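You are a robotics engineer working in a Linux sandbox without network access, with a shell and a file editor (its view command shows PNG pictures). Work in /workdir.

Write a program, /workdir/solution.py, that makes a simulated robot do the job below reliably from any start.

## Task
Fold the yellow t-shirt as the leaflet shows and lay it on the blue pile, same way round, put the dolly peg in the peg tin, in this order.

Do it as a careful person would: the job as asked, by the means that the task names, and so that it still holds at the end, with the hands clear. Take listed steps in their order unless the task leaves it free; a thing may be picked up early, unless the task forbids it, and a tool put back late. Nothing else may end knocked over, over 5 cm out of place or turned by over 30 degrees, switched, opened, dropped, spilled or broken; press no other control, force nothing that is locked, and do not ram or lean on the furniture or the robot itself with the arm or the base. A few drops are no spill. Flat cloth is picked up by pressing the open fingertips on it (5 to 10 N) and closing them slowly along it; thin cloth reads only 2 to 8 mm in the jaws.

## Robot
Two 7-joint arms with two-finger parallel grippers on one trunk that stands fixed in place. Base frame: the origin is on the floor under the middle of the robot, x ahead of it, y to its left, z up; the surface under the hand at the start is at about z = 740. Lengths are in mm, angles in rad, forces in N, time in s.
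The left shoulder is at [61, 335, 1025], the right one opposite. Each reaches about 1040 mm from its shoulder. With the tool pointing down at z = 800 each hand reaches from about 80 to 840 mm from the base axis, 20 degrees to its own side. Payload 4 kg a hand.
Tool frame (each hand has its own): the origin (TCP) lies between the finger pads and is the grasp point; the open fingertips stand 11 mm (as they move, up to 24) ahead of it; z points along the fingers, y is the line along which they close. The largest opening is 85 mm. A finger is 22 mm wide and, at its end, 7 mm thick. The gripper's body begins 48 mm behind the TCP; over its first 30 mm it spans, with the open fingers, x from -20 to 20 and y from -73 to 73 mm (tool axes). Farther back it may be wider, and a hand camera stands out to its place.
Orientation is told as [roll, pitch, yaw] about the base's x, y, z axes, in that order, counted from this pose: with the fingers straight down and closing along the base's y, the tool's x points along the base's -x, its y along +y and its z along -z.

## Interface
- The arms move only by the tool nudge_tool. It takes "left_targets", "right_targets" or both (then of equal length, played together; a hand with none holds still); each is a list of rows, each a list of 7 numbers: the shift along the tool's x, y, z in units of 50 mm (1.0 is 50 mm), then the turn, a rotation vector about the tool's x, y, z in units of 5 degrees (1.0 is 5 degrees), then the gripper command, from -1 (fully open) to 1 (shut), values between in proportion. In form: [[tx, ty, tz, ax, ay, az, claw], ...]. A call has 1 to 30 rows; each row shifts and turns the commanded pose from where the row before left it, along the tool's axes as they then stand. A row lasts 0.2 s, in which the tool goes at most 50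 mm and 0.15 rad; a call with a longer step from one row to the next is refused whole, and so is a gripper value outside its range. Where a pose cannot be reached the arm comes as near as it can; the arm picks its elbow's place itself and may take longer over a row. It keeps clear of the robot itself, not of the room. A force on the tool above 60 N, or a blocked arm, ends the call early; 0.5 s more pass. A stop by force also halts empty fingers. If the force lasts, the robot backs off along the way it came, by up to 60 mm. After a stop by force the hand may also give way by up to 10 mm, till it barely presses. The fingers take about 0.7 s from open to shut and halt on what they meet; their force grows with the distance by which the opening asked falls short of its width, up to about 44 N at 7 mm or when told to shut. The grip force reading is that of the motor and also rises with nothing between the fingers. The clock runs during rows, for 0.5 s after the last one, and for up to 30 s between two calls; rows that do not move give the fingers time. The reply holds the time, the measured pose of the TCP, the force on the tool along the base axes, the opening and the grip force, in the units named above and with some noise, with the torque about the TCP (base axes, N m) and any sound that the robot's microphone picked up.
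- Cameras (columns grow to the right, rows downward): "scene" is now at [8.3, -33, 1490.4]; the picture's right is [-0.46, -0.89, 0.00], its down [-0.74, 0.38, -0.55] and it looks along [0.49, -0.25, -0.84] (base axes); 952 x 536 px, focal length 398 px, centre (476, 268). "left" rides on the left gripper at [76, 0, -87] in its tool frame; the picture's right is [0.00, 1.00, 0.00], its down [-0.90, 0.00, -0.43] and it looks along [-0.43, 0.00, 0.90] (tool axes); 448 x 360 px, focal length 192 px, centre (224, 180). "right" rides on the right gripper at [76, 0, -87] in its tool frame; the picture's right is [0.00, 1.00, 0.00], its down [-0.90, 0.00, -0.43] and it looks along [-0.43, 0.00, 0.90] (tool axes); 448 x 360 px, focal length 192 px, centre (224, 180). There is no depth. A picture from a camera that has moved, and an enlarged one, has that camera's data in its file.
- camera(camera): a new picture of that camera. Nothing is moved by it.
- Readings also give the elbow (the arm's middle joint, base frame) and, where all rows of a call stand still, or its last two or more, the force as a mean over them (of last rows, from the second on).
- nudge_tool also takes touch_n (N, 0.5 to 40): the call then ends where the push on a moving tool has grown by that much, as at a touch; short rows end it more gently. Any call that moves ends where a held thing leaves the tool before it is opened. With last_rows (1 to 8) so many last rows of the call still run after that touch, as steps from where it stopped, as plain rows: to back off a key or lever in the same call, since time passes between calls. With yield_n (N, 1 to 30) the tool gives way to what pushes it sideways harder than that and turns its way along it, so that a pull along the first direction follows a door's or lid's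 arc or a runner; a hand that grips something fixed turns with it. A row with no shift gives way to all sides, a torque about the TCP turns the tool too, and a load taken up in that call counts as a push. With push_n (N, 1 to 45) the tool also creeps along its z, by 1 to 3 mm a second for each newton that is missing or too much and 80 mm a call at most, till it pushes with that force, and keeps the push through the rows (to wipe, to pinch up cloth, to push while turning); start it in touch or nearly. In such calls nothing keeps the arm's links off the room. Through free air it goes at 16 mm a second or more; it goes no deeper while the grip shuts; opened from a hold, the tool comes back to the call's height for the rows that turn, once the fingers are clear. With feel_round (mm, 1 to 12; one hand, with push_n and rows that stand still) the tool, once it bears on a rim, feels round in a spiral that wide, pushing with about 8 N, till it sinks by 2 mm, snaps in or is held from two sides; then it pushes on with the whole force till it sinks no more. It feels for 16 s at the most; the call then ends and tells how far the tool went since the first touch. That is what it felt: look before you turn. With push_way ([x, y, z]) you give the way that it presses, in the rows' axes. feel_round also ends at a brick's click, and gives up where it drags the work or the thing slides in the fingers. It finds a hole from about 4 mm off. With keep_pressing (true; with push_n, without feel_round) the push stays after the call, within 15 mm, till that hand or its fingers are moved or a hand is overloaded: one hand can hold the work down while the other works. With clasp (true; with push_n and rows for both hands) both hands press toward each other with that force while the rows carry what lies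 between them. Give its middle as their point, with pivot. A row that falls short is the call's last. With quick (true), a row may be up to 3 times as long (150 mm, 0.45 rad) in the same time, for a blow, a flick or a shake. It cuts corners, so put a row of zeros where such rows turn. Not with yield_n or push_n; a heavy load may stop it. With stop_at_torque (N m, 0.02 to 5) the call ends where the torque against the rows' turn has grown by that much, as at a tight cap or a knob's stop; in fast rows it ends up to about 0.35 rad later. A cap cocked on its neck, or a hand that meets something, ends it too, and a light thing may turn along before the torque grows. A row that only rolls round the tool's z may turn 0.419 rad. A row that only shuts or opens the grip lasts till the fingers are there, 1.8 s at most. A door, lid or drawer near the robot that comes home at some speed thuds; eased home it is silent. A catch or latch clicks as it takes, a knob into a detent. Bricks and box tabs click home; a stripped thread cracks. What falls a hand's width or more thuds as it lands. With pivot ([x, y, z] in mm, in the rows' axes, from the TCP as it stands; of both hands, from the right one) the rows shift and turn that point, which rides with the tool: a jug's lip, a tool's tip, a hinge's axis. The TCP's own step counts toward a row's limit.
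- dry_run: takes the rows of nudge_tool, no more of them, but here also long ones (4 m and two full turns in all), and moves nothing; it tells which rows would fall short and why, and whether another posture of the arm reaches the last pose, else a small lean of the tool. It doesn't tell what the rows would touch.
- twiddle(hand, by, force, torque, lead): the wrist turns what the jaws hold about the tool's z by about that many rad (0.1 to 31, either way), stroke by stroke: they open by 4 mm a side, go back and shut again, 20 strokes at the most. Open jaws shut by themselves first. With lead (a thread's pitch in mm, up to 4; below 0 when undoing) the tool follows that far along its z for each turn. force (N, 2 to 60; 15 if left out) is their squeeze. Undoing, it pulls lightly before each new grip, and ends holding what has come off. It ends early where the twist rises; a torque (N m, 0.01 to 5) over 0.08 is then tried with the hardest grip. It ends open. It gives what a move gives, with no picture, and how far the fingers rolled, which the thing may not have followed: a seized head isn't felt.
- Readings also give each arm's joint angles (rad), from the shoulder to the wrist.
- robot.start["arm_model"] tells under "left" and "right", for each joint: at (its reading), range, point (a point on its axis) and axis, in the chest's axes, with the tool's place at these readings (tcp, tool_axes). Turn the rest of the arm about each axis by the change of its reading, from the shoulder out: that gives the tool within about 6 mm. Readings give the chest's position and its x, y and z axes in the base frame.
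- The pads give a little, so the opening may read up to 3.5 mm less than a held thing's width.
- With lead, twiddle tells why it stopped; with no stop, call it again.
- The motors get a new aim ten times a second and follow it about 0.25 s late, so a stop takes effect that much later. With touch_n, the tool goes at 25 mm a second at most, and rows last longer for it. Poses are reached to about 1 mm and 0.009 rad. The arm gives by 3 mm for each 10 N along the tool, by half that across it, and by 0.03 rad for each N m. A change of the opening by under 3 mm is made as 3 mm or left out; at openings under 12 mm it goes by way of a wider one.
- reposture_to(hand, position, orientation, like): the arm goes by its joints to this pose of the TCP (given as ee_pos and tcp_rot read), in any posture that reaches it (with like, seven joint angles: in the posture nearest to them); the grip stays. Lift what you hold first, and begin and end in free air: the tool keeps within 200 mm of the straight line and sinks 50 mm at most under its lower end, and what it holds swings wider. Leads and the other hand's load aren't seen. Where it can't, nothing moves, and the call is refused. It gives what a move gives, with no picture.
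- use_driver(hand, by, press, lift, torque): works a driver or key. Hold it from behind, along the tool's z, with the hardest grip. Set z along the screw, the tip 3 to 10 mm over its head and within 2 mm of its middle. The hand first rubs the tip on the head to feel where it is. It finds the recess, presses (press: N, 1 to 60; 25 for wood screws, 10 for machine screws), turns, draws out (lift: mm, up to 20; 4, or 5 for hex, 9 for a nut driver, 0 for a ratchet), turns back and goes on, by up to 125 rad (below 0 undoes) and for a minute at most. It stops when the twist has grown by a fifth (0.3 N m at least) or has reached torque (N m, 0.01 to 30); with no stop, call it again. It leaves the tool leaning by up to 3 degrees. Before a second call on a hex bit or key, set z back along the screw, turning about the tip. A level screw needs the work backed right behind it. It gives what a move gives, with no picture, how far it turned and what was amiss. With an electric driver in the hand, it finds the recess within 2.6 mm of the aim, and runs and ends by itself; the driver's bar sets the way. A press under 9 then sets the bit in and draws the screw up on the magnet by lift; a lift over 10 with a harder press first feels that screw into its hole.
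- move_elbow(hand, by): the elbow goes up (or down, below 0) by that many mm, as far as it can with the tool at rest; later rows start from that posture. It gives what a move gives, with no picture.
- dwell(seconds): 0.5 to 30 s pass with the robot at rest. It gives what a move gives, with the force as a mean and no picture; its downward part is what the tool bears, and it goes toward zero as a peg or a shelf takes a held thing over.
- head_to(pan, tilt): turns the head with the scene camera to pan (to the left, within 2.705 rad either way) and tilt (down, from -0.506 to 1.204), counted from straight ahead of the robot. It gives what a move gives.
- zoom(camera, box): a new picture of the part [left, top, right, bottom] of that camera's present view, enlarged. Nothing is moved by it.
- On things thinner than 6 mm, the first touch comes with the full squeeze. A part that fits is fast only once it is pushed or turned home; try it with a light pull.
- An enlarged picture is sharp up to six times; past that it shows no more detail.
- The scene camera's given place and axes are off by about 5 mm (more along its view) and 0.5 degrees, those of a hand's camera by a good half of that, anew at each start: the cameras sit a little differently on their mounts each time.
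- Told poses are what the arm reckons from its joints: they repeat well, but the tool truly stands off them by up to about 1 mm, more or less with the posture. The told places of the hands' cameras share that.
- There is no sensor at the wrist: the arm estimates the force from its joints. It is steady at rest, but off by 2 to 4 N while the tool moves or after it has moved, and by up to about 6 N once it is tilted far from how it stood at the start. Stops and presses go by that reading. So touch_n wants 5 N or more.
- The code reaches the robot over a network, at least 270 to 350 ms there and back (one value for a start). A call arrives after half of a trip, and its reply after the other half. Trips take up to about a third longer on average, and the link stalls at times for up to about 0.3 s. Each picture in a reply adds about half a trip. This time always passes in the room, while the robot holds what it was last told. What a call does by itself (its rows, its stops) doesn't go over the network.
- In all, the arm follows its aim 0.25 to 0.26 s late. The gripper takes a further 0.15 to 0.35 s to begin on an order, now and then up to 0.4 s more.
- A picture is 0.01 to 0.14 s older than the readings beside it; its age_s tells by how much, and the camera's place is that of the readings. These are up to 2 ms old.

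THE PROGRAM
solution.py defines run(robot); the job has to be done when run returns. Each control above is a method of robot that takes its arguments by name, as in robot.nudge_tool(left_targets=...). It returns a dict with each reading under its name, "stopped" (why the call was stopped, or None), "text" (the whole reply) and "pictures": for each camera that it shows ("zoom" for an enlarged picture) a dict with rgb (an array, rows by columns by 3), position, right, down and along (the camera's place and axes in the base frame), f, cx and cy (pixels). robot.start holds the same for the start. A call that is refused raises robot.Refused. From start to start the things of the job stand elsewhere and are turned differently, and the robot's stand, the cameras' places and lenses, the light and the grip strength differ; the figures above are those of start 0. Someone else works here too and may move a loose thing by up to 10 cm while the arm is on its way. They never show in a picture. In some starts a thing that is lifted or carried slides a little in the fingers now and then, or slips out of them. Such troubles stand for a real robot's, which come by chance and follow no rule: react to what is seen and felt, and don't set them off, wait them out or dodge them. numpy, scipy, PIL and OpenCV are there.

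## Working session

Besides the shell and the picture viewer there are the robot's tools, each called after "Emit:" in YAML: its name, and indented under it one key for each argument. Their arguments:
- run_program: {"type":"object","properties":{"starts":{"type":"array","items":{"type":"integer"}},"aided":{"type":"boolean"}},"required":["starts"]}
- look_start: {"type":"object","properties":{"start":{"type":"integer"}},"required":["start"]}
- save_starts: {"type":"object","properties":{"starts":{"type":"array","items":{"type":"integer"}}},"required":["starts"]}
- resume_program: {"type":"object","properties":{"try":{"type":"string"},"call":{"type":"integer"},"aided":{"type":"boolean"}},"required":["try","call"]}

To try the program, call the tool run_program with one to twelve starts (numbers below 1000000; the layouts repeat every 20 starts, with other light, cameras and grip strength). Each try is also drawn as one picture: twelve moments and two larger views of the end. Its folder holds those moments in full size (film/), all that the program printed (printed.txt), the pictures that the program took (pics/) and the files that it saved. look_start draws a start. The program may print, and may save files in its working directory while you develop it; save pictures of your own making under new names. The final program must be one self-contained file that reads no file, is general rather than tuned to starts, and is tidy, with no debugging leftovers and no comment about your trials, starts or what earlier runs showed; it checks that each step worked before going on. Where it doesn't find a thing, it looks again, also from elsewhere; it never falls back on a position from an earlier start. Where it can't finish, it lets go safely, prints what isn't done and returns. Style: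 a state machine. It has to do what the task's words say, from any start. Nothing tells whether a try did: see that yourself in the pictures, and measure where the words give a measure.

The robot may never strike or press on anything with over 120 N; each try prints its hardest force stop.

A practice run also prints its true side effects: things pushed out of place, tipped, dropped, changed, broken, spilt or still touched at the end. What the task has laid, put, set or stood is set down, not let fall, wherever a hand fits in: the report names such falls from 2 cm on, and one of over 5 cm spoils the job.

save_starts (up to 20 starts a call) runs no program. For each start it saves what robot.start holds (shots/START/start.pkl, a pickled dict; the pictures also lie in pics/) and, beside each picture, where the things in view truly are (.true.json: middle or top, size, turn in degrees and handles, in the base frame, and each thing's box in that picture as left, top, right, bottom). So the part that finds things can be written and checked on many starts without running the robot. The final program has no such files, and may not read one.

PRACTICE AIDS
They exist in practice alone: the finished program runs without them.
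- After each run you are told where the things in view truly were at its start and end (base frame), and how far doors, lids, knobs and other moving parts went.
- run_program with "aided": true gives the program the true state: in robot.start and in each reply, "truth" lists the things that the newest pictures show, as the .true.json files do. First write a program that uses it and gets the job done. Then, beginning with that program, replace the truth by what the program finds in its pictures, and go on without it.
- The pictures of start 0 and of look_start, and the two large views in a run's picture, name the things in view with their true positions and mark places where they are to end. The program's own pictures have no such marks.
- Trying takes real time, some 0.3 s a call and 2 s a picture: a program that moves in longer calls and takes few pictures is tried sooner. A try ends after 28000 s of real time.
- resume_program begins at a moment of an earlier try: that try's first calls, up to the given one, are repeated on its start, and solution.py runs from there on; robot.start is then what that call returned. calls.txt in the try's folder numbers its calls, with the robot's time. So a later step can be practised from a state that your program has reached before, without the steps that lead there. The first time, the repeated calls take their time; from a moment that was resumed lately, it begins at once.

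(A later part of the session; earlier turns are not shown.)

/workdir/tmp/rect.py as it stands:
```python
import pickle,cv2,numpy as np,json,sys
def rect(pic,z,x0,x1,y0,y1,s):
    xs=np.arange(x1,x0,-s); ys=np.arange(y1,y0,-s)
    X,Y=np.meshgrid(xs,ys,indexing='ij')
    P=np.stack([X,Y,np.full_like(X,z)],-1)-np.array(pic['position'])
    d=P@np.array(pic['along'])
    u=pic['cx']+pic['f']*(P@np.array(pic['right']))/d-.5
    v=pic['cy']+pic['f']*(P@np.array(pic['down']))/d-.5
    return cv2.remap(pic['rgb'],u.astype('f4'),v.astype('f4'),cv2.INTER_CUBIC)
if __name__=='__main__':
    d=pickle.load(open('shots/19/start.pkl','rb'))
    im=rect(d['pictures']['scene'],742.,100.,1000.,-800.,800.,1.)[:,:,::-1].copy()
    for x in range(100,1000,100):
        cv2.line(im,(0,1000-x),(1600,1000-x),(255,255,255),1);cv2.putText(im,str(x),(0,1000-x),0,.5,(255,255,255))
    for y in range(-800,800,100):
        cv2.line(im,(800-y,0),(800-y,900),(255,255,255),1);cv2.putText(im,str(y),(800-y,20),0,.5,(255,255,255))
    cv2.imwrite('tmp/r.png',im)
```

Emit:
run_program:
  starts: [100,102,104,106,107,110,111,112,113,114,116,119]
  aided: true

```text
start 100: the program ran to its end; ended at 322 s after 128 calls; force stops 0; side effects: none; picture: runs/021_start100/film.png
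truly, at the start (base frame, mm): yellow t-shirt middle [542.0, -52.0, 742.0], its own corners (two of the hem, then the upper outer ends) [[306.0, 108.0, 742.0], [315.0, -225.0, 742.0], [664.0, -301.0, 743.0], [650.0, 204.0, 743.0]], the middle of its top edge [745.0, -46.0, 742.0], 100% lying open; dolly peg middle [459.0, 180.0, 748.0], turned -19.0 degrees; peg tin top [665.0, -450.0, 744.0], turned -90.0 degrees; folded blue t-shirt middle [457.0, -426.0, 771.0], turned -83.0 degrees; folded blue t-shirt middle [457.0, -419.0, 750.0], turned -86.0 degrees; peg tin middle [665.0, -450.0, 757.0], turned -90.0 degrees
truly, at the end (base frame, mm): yellow t-shirt middle [440.0, -425.0, 795.0], its own corners (two of the hem, then the upper outer ends) [[512.0, -368.0, 785.0], [522.0, -451.0, 791.0], [472.0, -382.0, 800.0], [472.0, -471.0, 792.0]], the middle of its top edge [552.0, -415.0, 783.0], 27% lying open; dolly peg middle [666.0, -450.0, 752.0], turned -90.0 degrees; peg tin top [665.0, -450.0, 744.0], turned -90.0 degrees; folded blue t-shirt middle [457.0, -426.0, 771.0], turned -83.0 degrees; folded blue t-shirt middle [457.0, -419.0, 750.0], turned -86.0 degrees; peg tin middle [665.0, -450.0, 757.0], turned -90.0 degrees

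start 102: the program ran to its end; ended at 321 s after 128 calls; force stops 0; side effects: none; picture: runs/021_start102/film.png
truly, at the start (base frame, mm): yellow t-shirt middle [435.0, 1.0, 742.0], its own corners (two of the hem, then the upper outer ends) [[199.0, 161.0, 742.0], [209.0, -172.0, 742.0], [557.0, -248.0, 743.0], [542.0, 257.0, 743.0]], the middle of its top edge [638.0, 7.0, 742.0], 100% lying open; dolly peg middle [455.0, 287.0, 748.0], turned -177.0 degrees; peg tin top [565.0, -400.0, 744.0], turned -90.0 degrees; folded blue t-shirt middle [368.0, -362.0, 771.0], turned -99.0 degrees; folded blue t-shirt middle [366.0, -363.0, 750.0], turned -102.0 degrees; peg tin middle [565.0, -400.0, 757.0], turned -90.0 degrees; leaflet middle [810.0, -109.0, 873.0], turned -86.0 degrees
truly, at the end (base frame, mm): yellow t-shirt middle [353.0, -362.0, 795.0], its own corners (two of the hem, then the upper outer ends) [[438.0, -339.0, 796.0], [428.0, -419.0, 789.0], [397.0, -326.0, 801.0], [367.0, -410.0, 794.0]], the middle of its top edge [461.0, -386.0, 783.0], 27% lying open; dolly peg middle [564.0, -397.0, 752.0], turned 90.0 degrees; peg tin top [565.0, -400.0, 744.0], turned -90.0 degrees; folded blue t-shirt middle [368.0, -361.0, 771.0], turned -99.0 degrees; folded blue t-shirt middle [366.0, -363.0, 750.0], turned -102.0 degrees; peg tin middle [565.0, -400.0, 757.0], turned -90.0 degrees

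start 104: the program ran to its end; ended at 325 s after 128 calls; force stops 0; side effects: none; picture: runs/021_start104/film.png
truly, at the start (base frame, mm): yellow t-shirt middle [452.0, -47.0, 742.0], its own corners (two of the hem, then the upper outer ends) [[222.0, 121.0, 742.0], [219.0, -212.0, 742.0], [564.0, -301.0, 743.0], [569.0, 204.0, 743.0]], the middle of its top edge [655.0, -49.0, 742.0], 100% lying open; dolly peg middle [300.0, 178.0, 748.0], turned -107.0 degrees; peg tin top [565.0, -450.0, 744.0], turned -90.0 degrees; peg tin middle [565.0, -450.0, 757.0], turned -90.0 degrees; folded blue t-shirt middle [360.0, -410.0, 771.0], turned -103.0 degrees; folded blue t-shirt middle [359.0, -408.0, 750.0], turned -106.0 degrees; leaflet middle [809.0, -106.0, 873.0], turned -96.0 degrees; bar of soap middle [840.0, -600.0, 755.0], turned -96.0 degrees
truly, at the end (base frame, mm): yellow t-shirt middle [336.0, -402.0, 797.0], its own corners (two of the hem, then the upper outer ends) [[452.0, -346.0, 788.0], [393.0, -461.0, 792.0], [349.0, -430.0, 790.0], [363.0, -427.0, 787.0]], the middle of its top edge [443.0, -423.0, 783.0], 27% lying open; dolly peg middle [563.0, -450.0, 752.0], turned -90.0 degrees; peg tin top [565.0, -450.0, 744.0], turned -90.0 degrees; folded blue t-shirt middle [360.0, -410.0, 771.0], turned -103.0 degrees; folded blue t-shirt middle [359.0, -408.0, 750.0], turned -106.0 degrees; peg tin middle [565.0, -450.0, 757.0], turned -90.0 degrees

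start 106: the program ran to its end; ended at 308 s after 129 calls; force stops 0; side effects: none; picture: runs/021_start106/film.png
truly, at the start (base frame, mm): yellow t-shirt middle [469.0, 37.0, 742.0], its own corners (two of the hem, then the upper outer ends) [[238.0, 204.0, 742.0], [237.0, -129.0, 742.0], [583.0, -216.0, 743.0], [585.0, 289.0, 743.0]], the middle of its top edge [672.0, 36.0, 742.0], 100% lying open; dolly peg middle [292.0, 329.0, 748.0], turned -128.0 degrees; peg tin top [565.0, -350.0, 744.0], turned -90.0 degrees; folded blue t-shirt middle [339.0, -274.0, 771.0], turned -93.0 degrees; peg tin middle [565.0, -350.0, 757.0], turned -90.0 degrees; folded blue t-shirt middle [337.0, -273.0, 750.0], turned -95.0 degrees; leaflet middle [819.0, -48.0, 873.0], turned -90.0 degrees
truly, at the end (base frame, mm): yellow t-shirt middle [314.0, -272.0, 795.0], its own corners (two of the hem, then the upper outer ends) [[403.0, -229.0, 792.0], [372.0, -319.0, 797.0], [346.0, -230.0, 796.0], [359.0, -305.0, 793.0]], the middle of its top edge [424.0, -276.0, 783.0], 27% lying open; dolly peg middle [565.0, -350.0, 752.0], turned -90.0 degrees; peg tin top [565.0, -350.0, 744.0], turned -90.0 degrees; folded blue t-shirt middle [339.0, -274.0, 771.0], turned -93.0 degrees; peg tin middle [565.0, -350.0, 757.0], turned -90.0 degrees; folded blue t-shirt middle [337.0, -273.0, 750.0], turned -95.0 degrees

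start 107: the program ran to its end; ended at 282 s after 109 calls; force stops 0; side effects: none; picture: runs/021_start107/film.png
truly, at the start (base frame, mm): yellow t-shirt middle [530.0, 24.0, 742.0], its own corners (two of the hem, then the upper outer ends) [[307.0, 202.0, 742.0], [291.0, -131.0, 742.0], [633.0, -233.0, 743.0], [657.0, 271.0, 743.0]], the middle of its top edge [733.0, 15.0, 742.0], 100% lying open; dolly peg middle [452.0, 417.0, 748.0], turned 168.0 degrees; peg tin top [615.0, -400.0, 744.0], turned -90.0 degrees; folded blue t-shirt middle [388.0, -339.0, 771.0], turned -93.0 degrees; folded blue t-shirt middle [386.0, -339.0, 750.0], turned -96.0 degrees
truly, at the end (base frame, mm): yellow t-shirt middle [368.0, -335.0, 796.0], its own corners (two of the hem, then the upper outer ends) [[468.0, -294.0, 787.0], [428.0, -373.0, 800.0], [398.0, -288.0, 801.0], [399.0, -383.0, 791.0]], the middle of its top edge [478.0, -339.0, 783.0], 26% lying open; dolly peg middle [612.0, -397.0, 752.0], turned 90.0 degrees; peg tin top [615.0, -400.0, 744.0], turned -90.0 degrees; folded blue t-shirt middle [388.0, -339.0, 771.0], turned -93.0 degrees; folded blue t-shirt middle [386.0, -339.0, 750.0], turned -96.0 degrees; peg tin middle [615.0, -400.0, 757.0], turned -90.0 degrees

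start 110: the program ran to its end; ended at 274 s after 109 calls; force stops 0; side effects: none; picture: runs/021_start110/film.png
truly, at the start (base frame, mm): yellow t-shirt middle [544.0, 108.0, 742.0], its own corners (two of the hem, then the upper outer ends) [[321.0, 287.0, 742.0], [304.0, -46.0, 742.0], [646.0, -149.0, 743.0], [672.0, 355.0, 743.0]], the middle of its top edge [747.0, 98.0, 742.0], 100% lying open; dolly peg middle [463.0, 516.0, 748.0], turned 80.0 degrees; peg tin top [665.0, -350.0, 744.0], turned -90.0 degrees; folded blue t-shirt middle [437.0, -332.0, 771.0], turned -89.0 degrees; folded blue t-shirt middle [436.0, -329.0, 750.0], turned -92.0 degrees
truly, at the end (base frame, mm): yellow t-shirt middle [418.0, -334.0, 794.0], its own corners (two of the hem, then the upper outer ends) [[511.0, -292.0, 795.0], [513.0, -358.0, 794.0], [454.0, -291.0, 794.0], [464.0, -373.0, 796.0]], the middle of its top edge [527.0, -338.0, 784.0], 27% lying open; dolly peg middle [665.0, -350.0, 752.0], turned 90.0 degrees; peg tin top [665.0, -350.0, 744.0], turned -90.0 degrees; folded blue t-shirt middle [437.0, -332.0, 771.0], turned -89.0 degrees; folded blue t-shirt middle [436.0, -329.0, 750.0], turned -92.0 degrees; peg tin middle [665.0, -350.0, 757.0], turned -90.0 degrees

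start 111: the program ran to its end; ended at 302 s after 128 calls; force stops 0; side effects: none; picture: runs/021_start111/film.png
truly, at the start (base frame, mm): yellow t-shirt middle [555.0, -24.0, 742.0], its own corners (two of the hem, then the upper outer ends) [[299.0, 102.0, 742.0], [354.0, -226.0, 742.0], [709.0, -254.0, 743.0], [627.0, 244.0, 743.0]], the middle of its top edge [755.0, 9.0, 742.0], 100% lying open; dolly peg middle [468.0, 287.0, 748.0], turned -115.0 degrees; peg tin top [665.0, -450.0, 744.0], turned -90.0 degrees; folded blue t-shirt middle [473.0, -412.0, 771.0], turned -78.0 degrees; folded blue t-shirt middle [472.0, -403.0, 750.0], turned -81.0 degrees; peg tin middle [665.0, -450.0, 757.0], turned -90.0 degrees
truly, at the end (base frame, mm): yellow t-shirt middle [452.0, -412.0, 796.0], its own corners (two of the hem, then the upper outer ends) [[521.0, -340.0, 785.0], [539.0, -422.0, 788.0], [465.0, -387.0, 806.0], [460.0, -403.0, 808.0]], the middle of its top edge [565.0, -397.0, 786.0], 28% lying open; dolly peg middle [664.0, -450.0, 752.0], turned -90.0 degrees; peg tin top [665.0, -450.0, 744.0], turned -90.0 degrees; folded blue t-shirt middle [473.0, -412.0, 771.0], turned -78.0 degrees; folded blue t-shirt middle [472.0, -403.0, 750.0], turned -81.0 degrees; peg tin middle [665.0, -450.0, 757.0], turned -90.0 degrees

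start 112: the program ran to its end; ended at 284 s after 109 calls; force stops 0; side effects: none; picture: runs/021_start112/film.png
truly, at the start (base frame, mm): yellow t-shirt middle [436.0, -6.0, 742.0], its own corners (two of the hem, then the upper outer ends) [[206.0, 163.0, 742.0], [203.0, -170.0, 742.0], [548.0, -260.0, 743.0], [554.0, 245.0, 743.0]], the middle of its top edge [639.0, -8.0, 742.0], 100% lying open; dolly peg middle [317.0, 403.0, 748.0], turned 119.0 degrees; peg tin top [565.0, -400.0, 744.0], turned -90.0 degrees; folded blue t-shirt middle [334.0, -346.0, 771.0], turned -88.0 degrees; peg tin middle [565.0, -400.0, 757.0], turned -90.0 degrees; folded blue t-shirt middle [333.0, -342.0, 750.0], turned -90.0 degrees; leaflet middle [808.0, -13.0, 873.0], turned -89.0 degrees
truly, at the end (base frame, mm): yellow t-shirt middle [316.0, -344.0, 797.0], its own corners (two of the hem, then the upper outer ends) [[403.0, -297.0, 785.0], [383.0, -366.0, 797.0], [355.0, -304.0, 804.0], [357.0, -385.0, 800.0]], the middle of its top edge [426.0, -346.0, 783.0], 26% lying open; dolly peg middle [563.0, -399.0, 752.0], turned 90.0 degrees; peg tin top [565.0, -400.0, 744.0], turned -90.0 degrees; folded blue t-shirt middle [334.0, -346.0, 771.0], turned -88.0 degrees; folded blue t-shirt middle [333.0, -342.0, 750.0], turned -90.0 degrees; peg tin middle [565.0, -400.0, 757.0], turned -90.0 degrees

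start 113: the program ran to its end; ended at 201 s after 81 calls; force stops 0; side effects: none; picture: runs/021_start113/film.png
truly, at the start (base frame, mm): yellow t-shirt middle [440.0, 63.0, 742.0], its own corners (two of the hem, then the upper outer ends) [[195.0, 209.0, 742.0], [224.0, -123.0, 742.0], [576.0, -178.0, 743.0], [532.0, 325.0, 743.0]], the middle of its top edge [642.0, 81.0, 742.0], 100% lying open; dolly peg middle [304.0, 363.0, 748.0], turned 109.0 degrees; peg tin top [565.0, -350.0, 744.0], turned -90.0 degrees; folded blue t-shirt middle [366.0, -313.0, 771.0], turned -75.0 degrees; peg tin middle [565.0, -350.0, 757.0], turned -90.0 degrees; folded blue t-shirt middle [364.0, -305.0, 750.0], turned -77.0 degrees
truly, at the end (base frame, mm): yellow t-shirt middle [427.0, 100.0, 745.0], its own corners (two of the hem, then the upper outer ends) [[664.0, 217.0, 742.0], [642.0, 33.0, 756.0], [319.0, 107.0, 758.0], [326.0, 318.0, 750.0]], the middle of its top edge [235.0, 77.0, 742.0], 74% lying open; dolly peg middle [567.0, 382.0, 748.0], turned 90.0 degrees; peg tin top [565.0, -350.0, 744.0], turned -90.0 degrees; folded blue t-shirt middle [366.0, -313.0, 771.0], turned -75.0 degrees; folded blue t-shirt middle [364.0, -305.0, 750.0], turned -77.0 degrees; peg tin middle [565.0, -350.0, 757.0], turned -90.0 degrees

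start 114: the program ran to its end; ended at 329 s after 135 calls; force stops 0; side effects: none; picture: runs/021_start114/film.png
truly, at the start (base frame, mm): yellow t-shirt middle [549.0, -119.0, 742.0], its own corners (two of the hem, then the upper outer ends) [[338.0, 73.0, 742.0], [300.0, -258.0, 742.0], [634.0, -383.0, 743.0], [692.0, 118.0, 743.0]], the middle of its top edge [751.0, -142.0, 742.0], 100% lying open; dolly peg middle [383.0, 164.0, 748.0], turned 134.0 degrees; peg tin top [665.0, -550.0, 744.0], turned -90.0 degrees; folded blue t-shirt middle [438.0, -575.0, 771.0], turned -88.0 degrees; folded blue t-shirt middle [437.0, -571.0, 750.0], turned -91.0 degrees; peg tin middle [665.0, -550.0, 757.0], turned -90.0 degrees
truly, at the end (base frame, mm): yellow t-shirt middle [415.0, -574.0, 795.0], its own corners (two of the hem, then the upper outer ends) [[500.0, -519.0, 786.0], [501.0, -596.0, 787.0], [429.0, -534.0, 796.0], [454.0, -598.0, 795.0]], the middle of its top edge [529.0, -590.0, 783.0], 28% lying open; dolly peg middle [664.0, -551.0, 752.0], turned 90.0 degrees; peg tin top [665.0, -550.0, 744.0], turned -90.0 degrees; folded blue t-shirt middle [438.0, -575.0, 771.0], turned -88.0 degrees; folded blue t-shirt middle [437.0, -571.0, 750.0], turned -91.0 degrees; peg tin middle [665.0, -550.0, 757.0], turned -90.0 degrees

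start 116: the program ran to its end; ended at 319 s after 134 calls; force stops 0; side effects: none; picture: runs/021_start116/film.png
truly, at the start (base frame, mm): yellow t-shirt middle [458.0, -29.0, 742.0], its own corners (two of the hem, then the upper outer ends) [[220.0, 128.0, 742.0], [234.0, -205.0, 742.0], [583.0, -276.0, 743.0], [562.0, 228.0, 743.0]], the middle of its top edge [661.0, -21.0, 742.0], 100% lying open; dolly peg middle [391.0, 320.0, 748.0], turned 38.0 degrees; peg tin top [565.0, -450.0, 744.0], turned -90.0 degrees; peg tin middle [565.0, -450.0, 757.0], turned -90.0 degrees; folded blue t-shirt middle [366.0, -467.0, 771.0], turned -101.0 degrees; leaflet middle [802.0, -50.0, 873.0], turned -89.0 degrees; folded blue t-shirt middle [365.0, -467.0, 750.0], turned -104.0 degrees
truly, at the end (base frame, mm): yellow t-shirt middle [347.0, -465.0, 797.0], its own corners (two of the hem, then the upper outer ends) [[437.0, -419.0, 786.0], [408.0, -509.0, 789.0], [394.0, -465.0, 798.0], [370.0, -509.0, 804.0]], the middle of its top edge [462.0, -489.0, 783.0], 28% lying open; dolly peg middle [564.0, -450.0, 752.0], turned 90.0 degrees; peg tin top [565.0, -450.0, 744.0], turned -90.0 degrees; folded blue t-shirt middle [366.0, -467.0, 771.0], turned -101.0 degrees; folded blue t-shirt middle [365.0, -467.0, 750.0], turned -104.0 degrees; peg tin middle [565.0, -450.0, 757.0], turned -90.0 degrees

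start 119: the program ran to its end; ended at 289 s after 109 calls; force stops 0; side effects: none; picture: runs/021_start119/film.png
truly, at the start (base frame, mm): yellow t-shirt middle [483.0, 37.0, 742.0], its own corners (two of the hem, then the upper outer ends) [[252.0, 203.0, 742.0], [252.0, -130.0, 742.0], [598.0, -216.0, 743.0], [598.0, 289.0, 743.0]], the middle of its top edge [686.0, 37.0, 742.0], 100% lying open; dolly peg middle [495.0, 409.0, 748.0], turned 167.0 degrees; peg tin top [615.0, -400.0, 744.0], turned -90.0 degrees; folded blue t-shirt middle [388.0, -406.0, 771.0], turned -88.0 degrees; peg tin middle [615.0, -400.0, 757.0], turned -90.0 degrees; folded blue t-shirt middle [386.0, -402.0, 750.0], turned -91.0 degrees; leaflet middle [862.0, 52.0, 873.0], turned -90.0 degrees
truly, at the end (base frame, mm): yellow t-shirt middle [359.0, -403.0, 796.0], its own corners (two of the hem, then the upper outer ends) [[433.0, -339.0, 790.0], [438.0, -424.0, 785.0], [389.0, -363.0, 807.0], [404.0, -353.0, 795.0]], the middle of its top edge [472.0, -414.0, 783.0], 27% lying open; dolly peg middle [615.0, -402.0, 752.0], turned 90.0 degrees; peg tin top [615.0, -400.0, 744.0], turned -90.0 degrees; folded blue t-shirt middle [387.0, -406.0, 771.0], turned -88.0 degrees; folded blue t-shirt middle [386.0, -402.0, 750.0], turned -91.0 degrees; peg tin middle [615.0, -400.0, 757.0], turned -90.0 degrees
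```

```bash
cd /workdir; python3 tmp/ev.py 021 | cut -c1-200; for d in runs/021_start*; do echo ${d#*start} $(grep NECK $d/log.txt | sed 's/NECK//;s/\.0//g'); done; python3 tmp/top.py 021 1900 1.15 i=-1
```

```text
100 flat 328,436 strip L91,88 R87,87 bun 176x228 | -108,-81 83,-87 96,88 -111,86 neck 95,0 top 816
102 flat 327,431 strip L88,86 R85,86 bun 173x227 | -111,-78 86,-95 99,78 -108,84 neck 95,-9 top 814
104 flat 322,431 strip L91,94 R83,94 bun 186x224 | -119,-83 76,-80 91,75 -108,96 neck 83,6 top 822
106 flat 322,430 strip L95,89 R90,88 bun 186x225 | -116,-80 81,-90 71,100 -121,79 neck 84,2 top 817
107 flat 324,436 strip L88,90 R84,89 bun 175x229 | -118,-77 83,-85 84,86 -110,87 neck 89,4 top 815
110 flat 328,434 strip L92,88 R83,88 bun 180x227 | -115,-84 87,-93 82,86 -118,76 neck 88,-7 top 814
111 flat 326,435 strip L85,89 R101,90 bun 184x233 | -116,-85 92,-80 89,92 -113,88 neck 93,-4 top 823
112 flat 326,427 strip L90,86 R83,85 bun 170x227 | -114,-74 91,-90 94,83 -113,74 neck 91,-3 top 823
113 flat 326,436 | 352,213 425,434 124,619 -47,325 neck -25,410 top 773
       4 x Could not fold its left side in: the shirt has been moved
       1 x Not done: fold its left side in; fold its hem up to the collar; turn it over onto the pile; check that it lies square on the pile; find the peg; bring the peg within reac
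114 flat 321,430 strip L97,90 R88,89 bun 181x229 | -121,-86 86,-95 81,91 -121,77 neck 89,-18 top 819
       2 x SEARCH with_hands_raised
116 flat 323,425 strip L91,89 R77,90 bun 178x220 | -114,-82 78,-102 101,82 -110,86 neck 98,-3 top 827
       1 x Could not fold its right side in: that side still sticks out
119 flat 319,432 strip L88,89 R89,89 bun 180x224 | -126,-85 85,-87 76,87 -120,85 neck 83,-10 top 820
100 before [553, -415, 783] [441, -425, 796] after [552, -415, 783] [440, -425, 795]
102 before [462, -387, 783] [354, -363, 796] after [461, -386, 783] [353, -362, 795]
104 before [442, -425, 783] [336, -403, 798] after [443, -423, 783] [336, -402, 797]
106 before [423, -274, 783] [315, -271, 796] after [424, -276, 783] [314, -272, 795]
107 before [477, -340, 783] [368, -335, 796] after [478, -339, 783] [368, -335, 796]
110 before [528, -336, 783] [420, -333, 794] after [527, -338, 784] [418, -334, 794]
111 before [565, -396, 787] [454, -413, 797] after [565, -397, 786] [452, -412, 796]
112 before [427, -346, 783] [318, -344, 797] after [426, -346, 783] [316, -344, 797]
113
114 before [529, -588, 783] [416, -574, 796] after [529, -590, 783] [415, -574, 795]
116 before [463, -489, 783] [348, -465, 797] after [462, -489, 783] [347, -465, 797]
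119 before [474, -415, 783] [362, -403, 797] after [472, -414, 783] [359, -403, 796]
```

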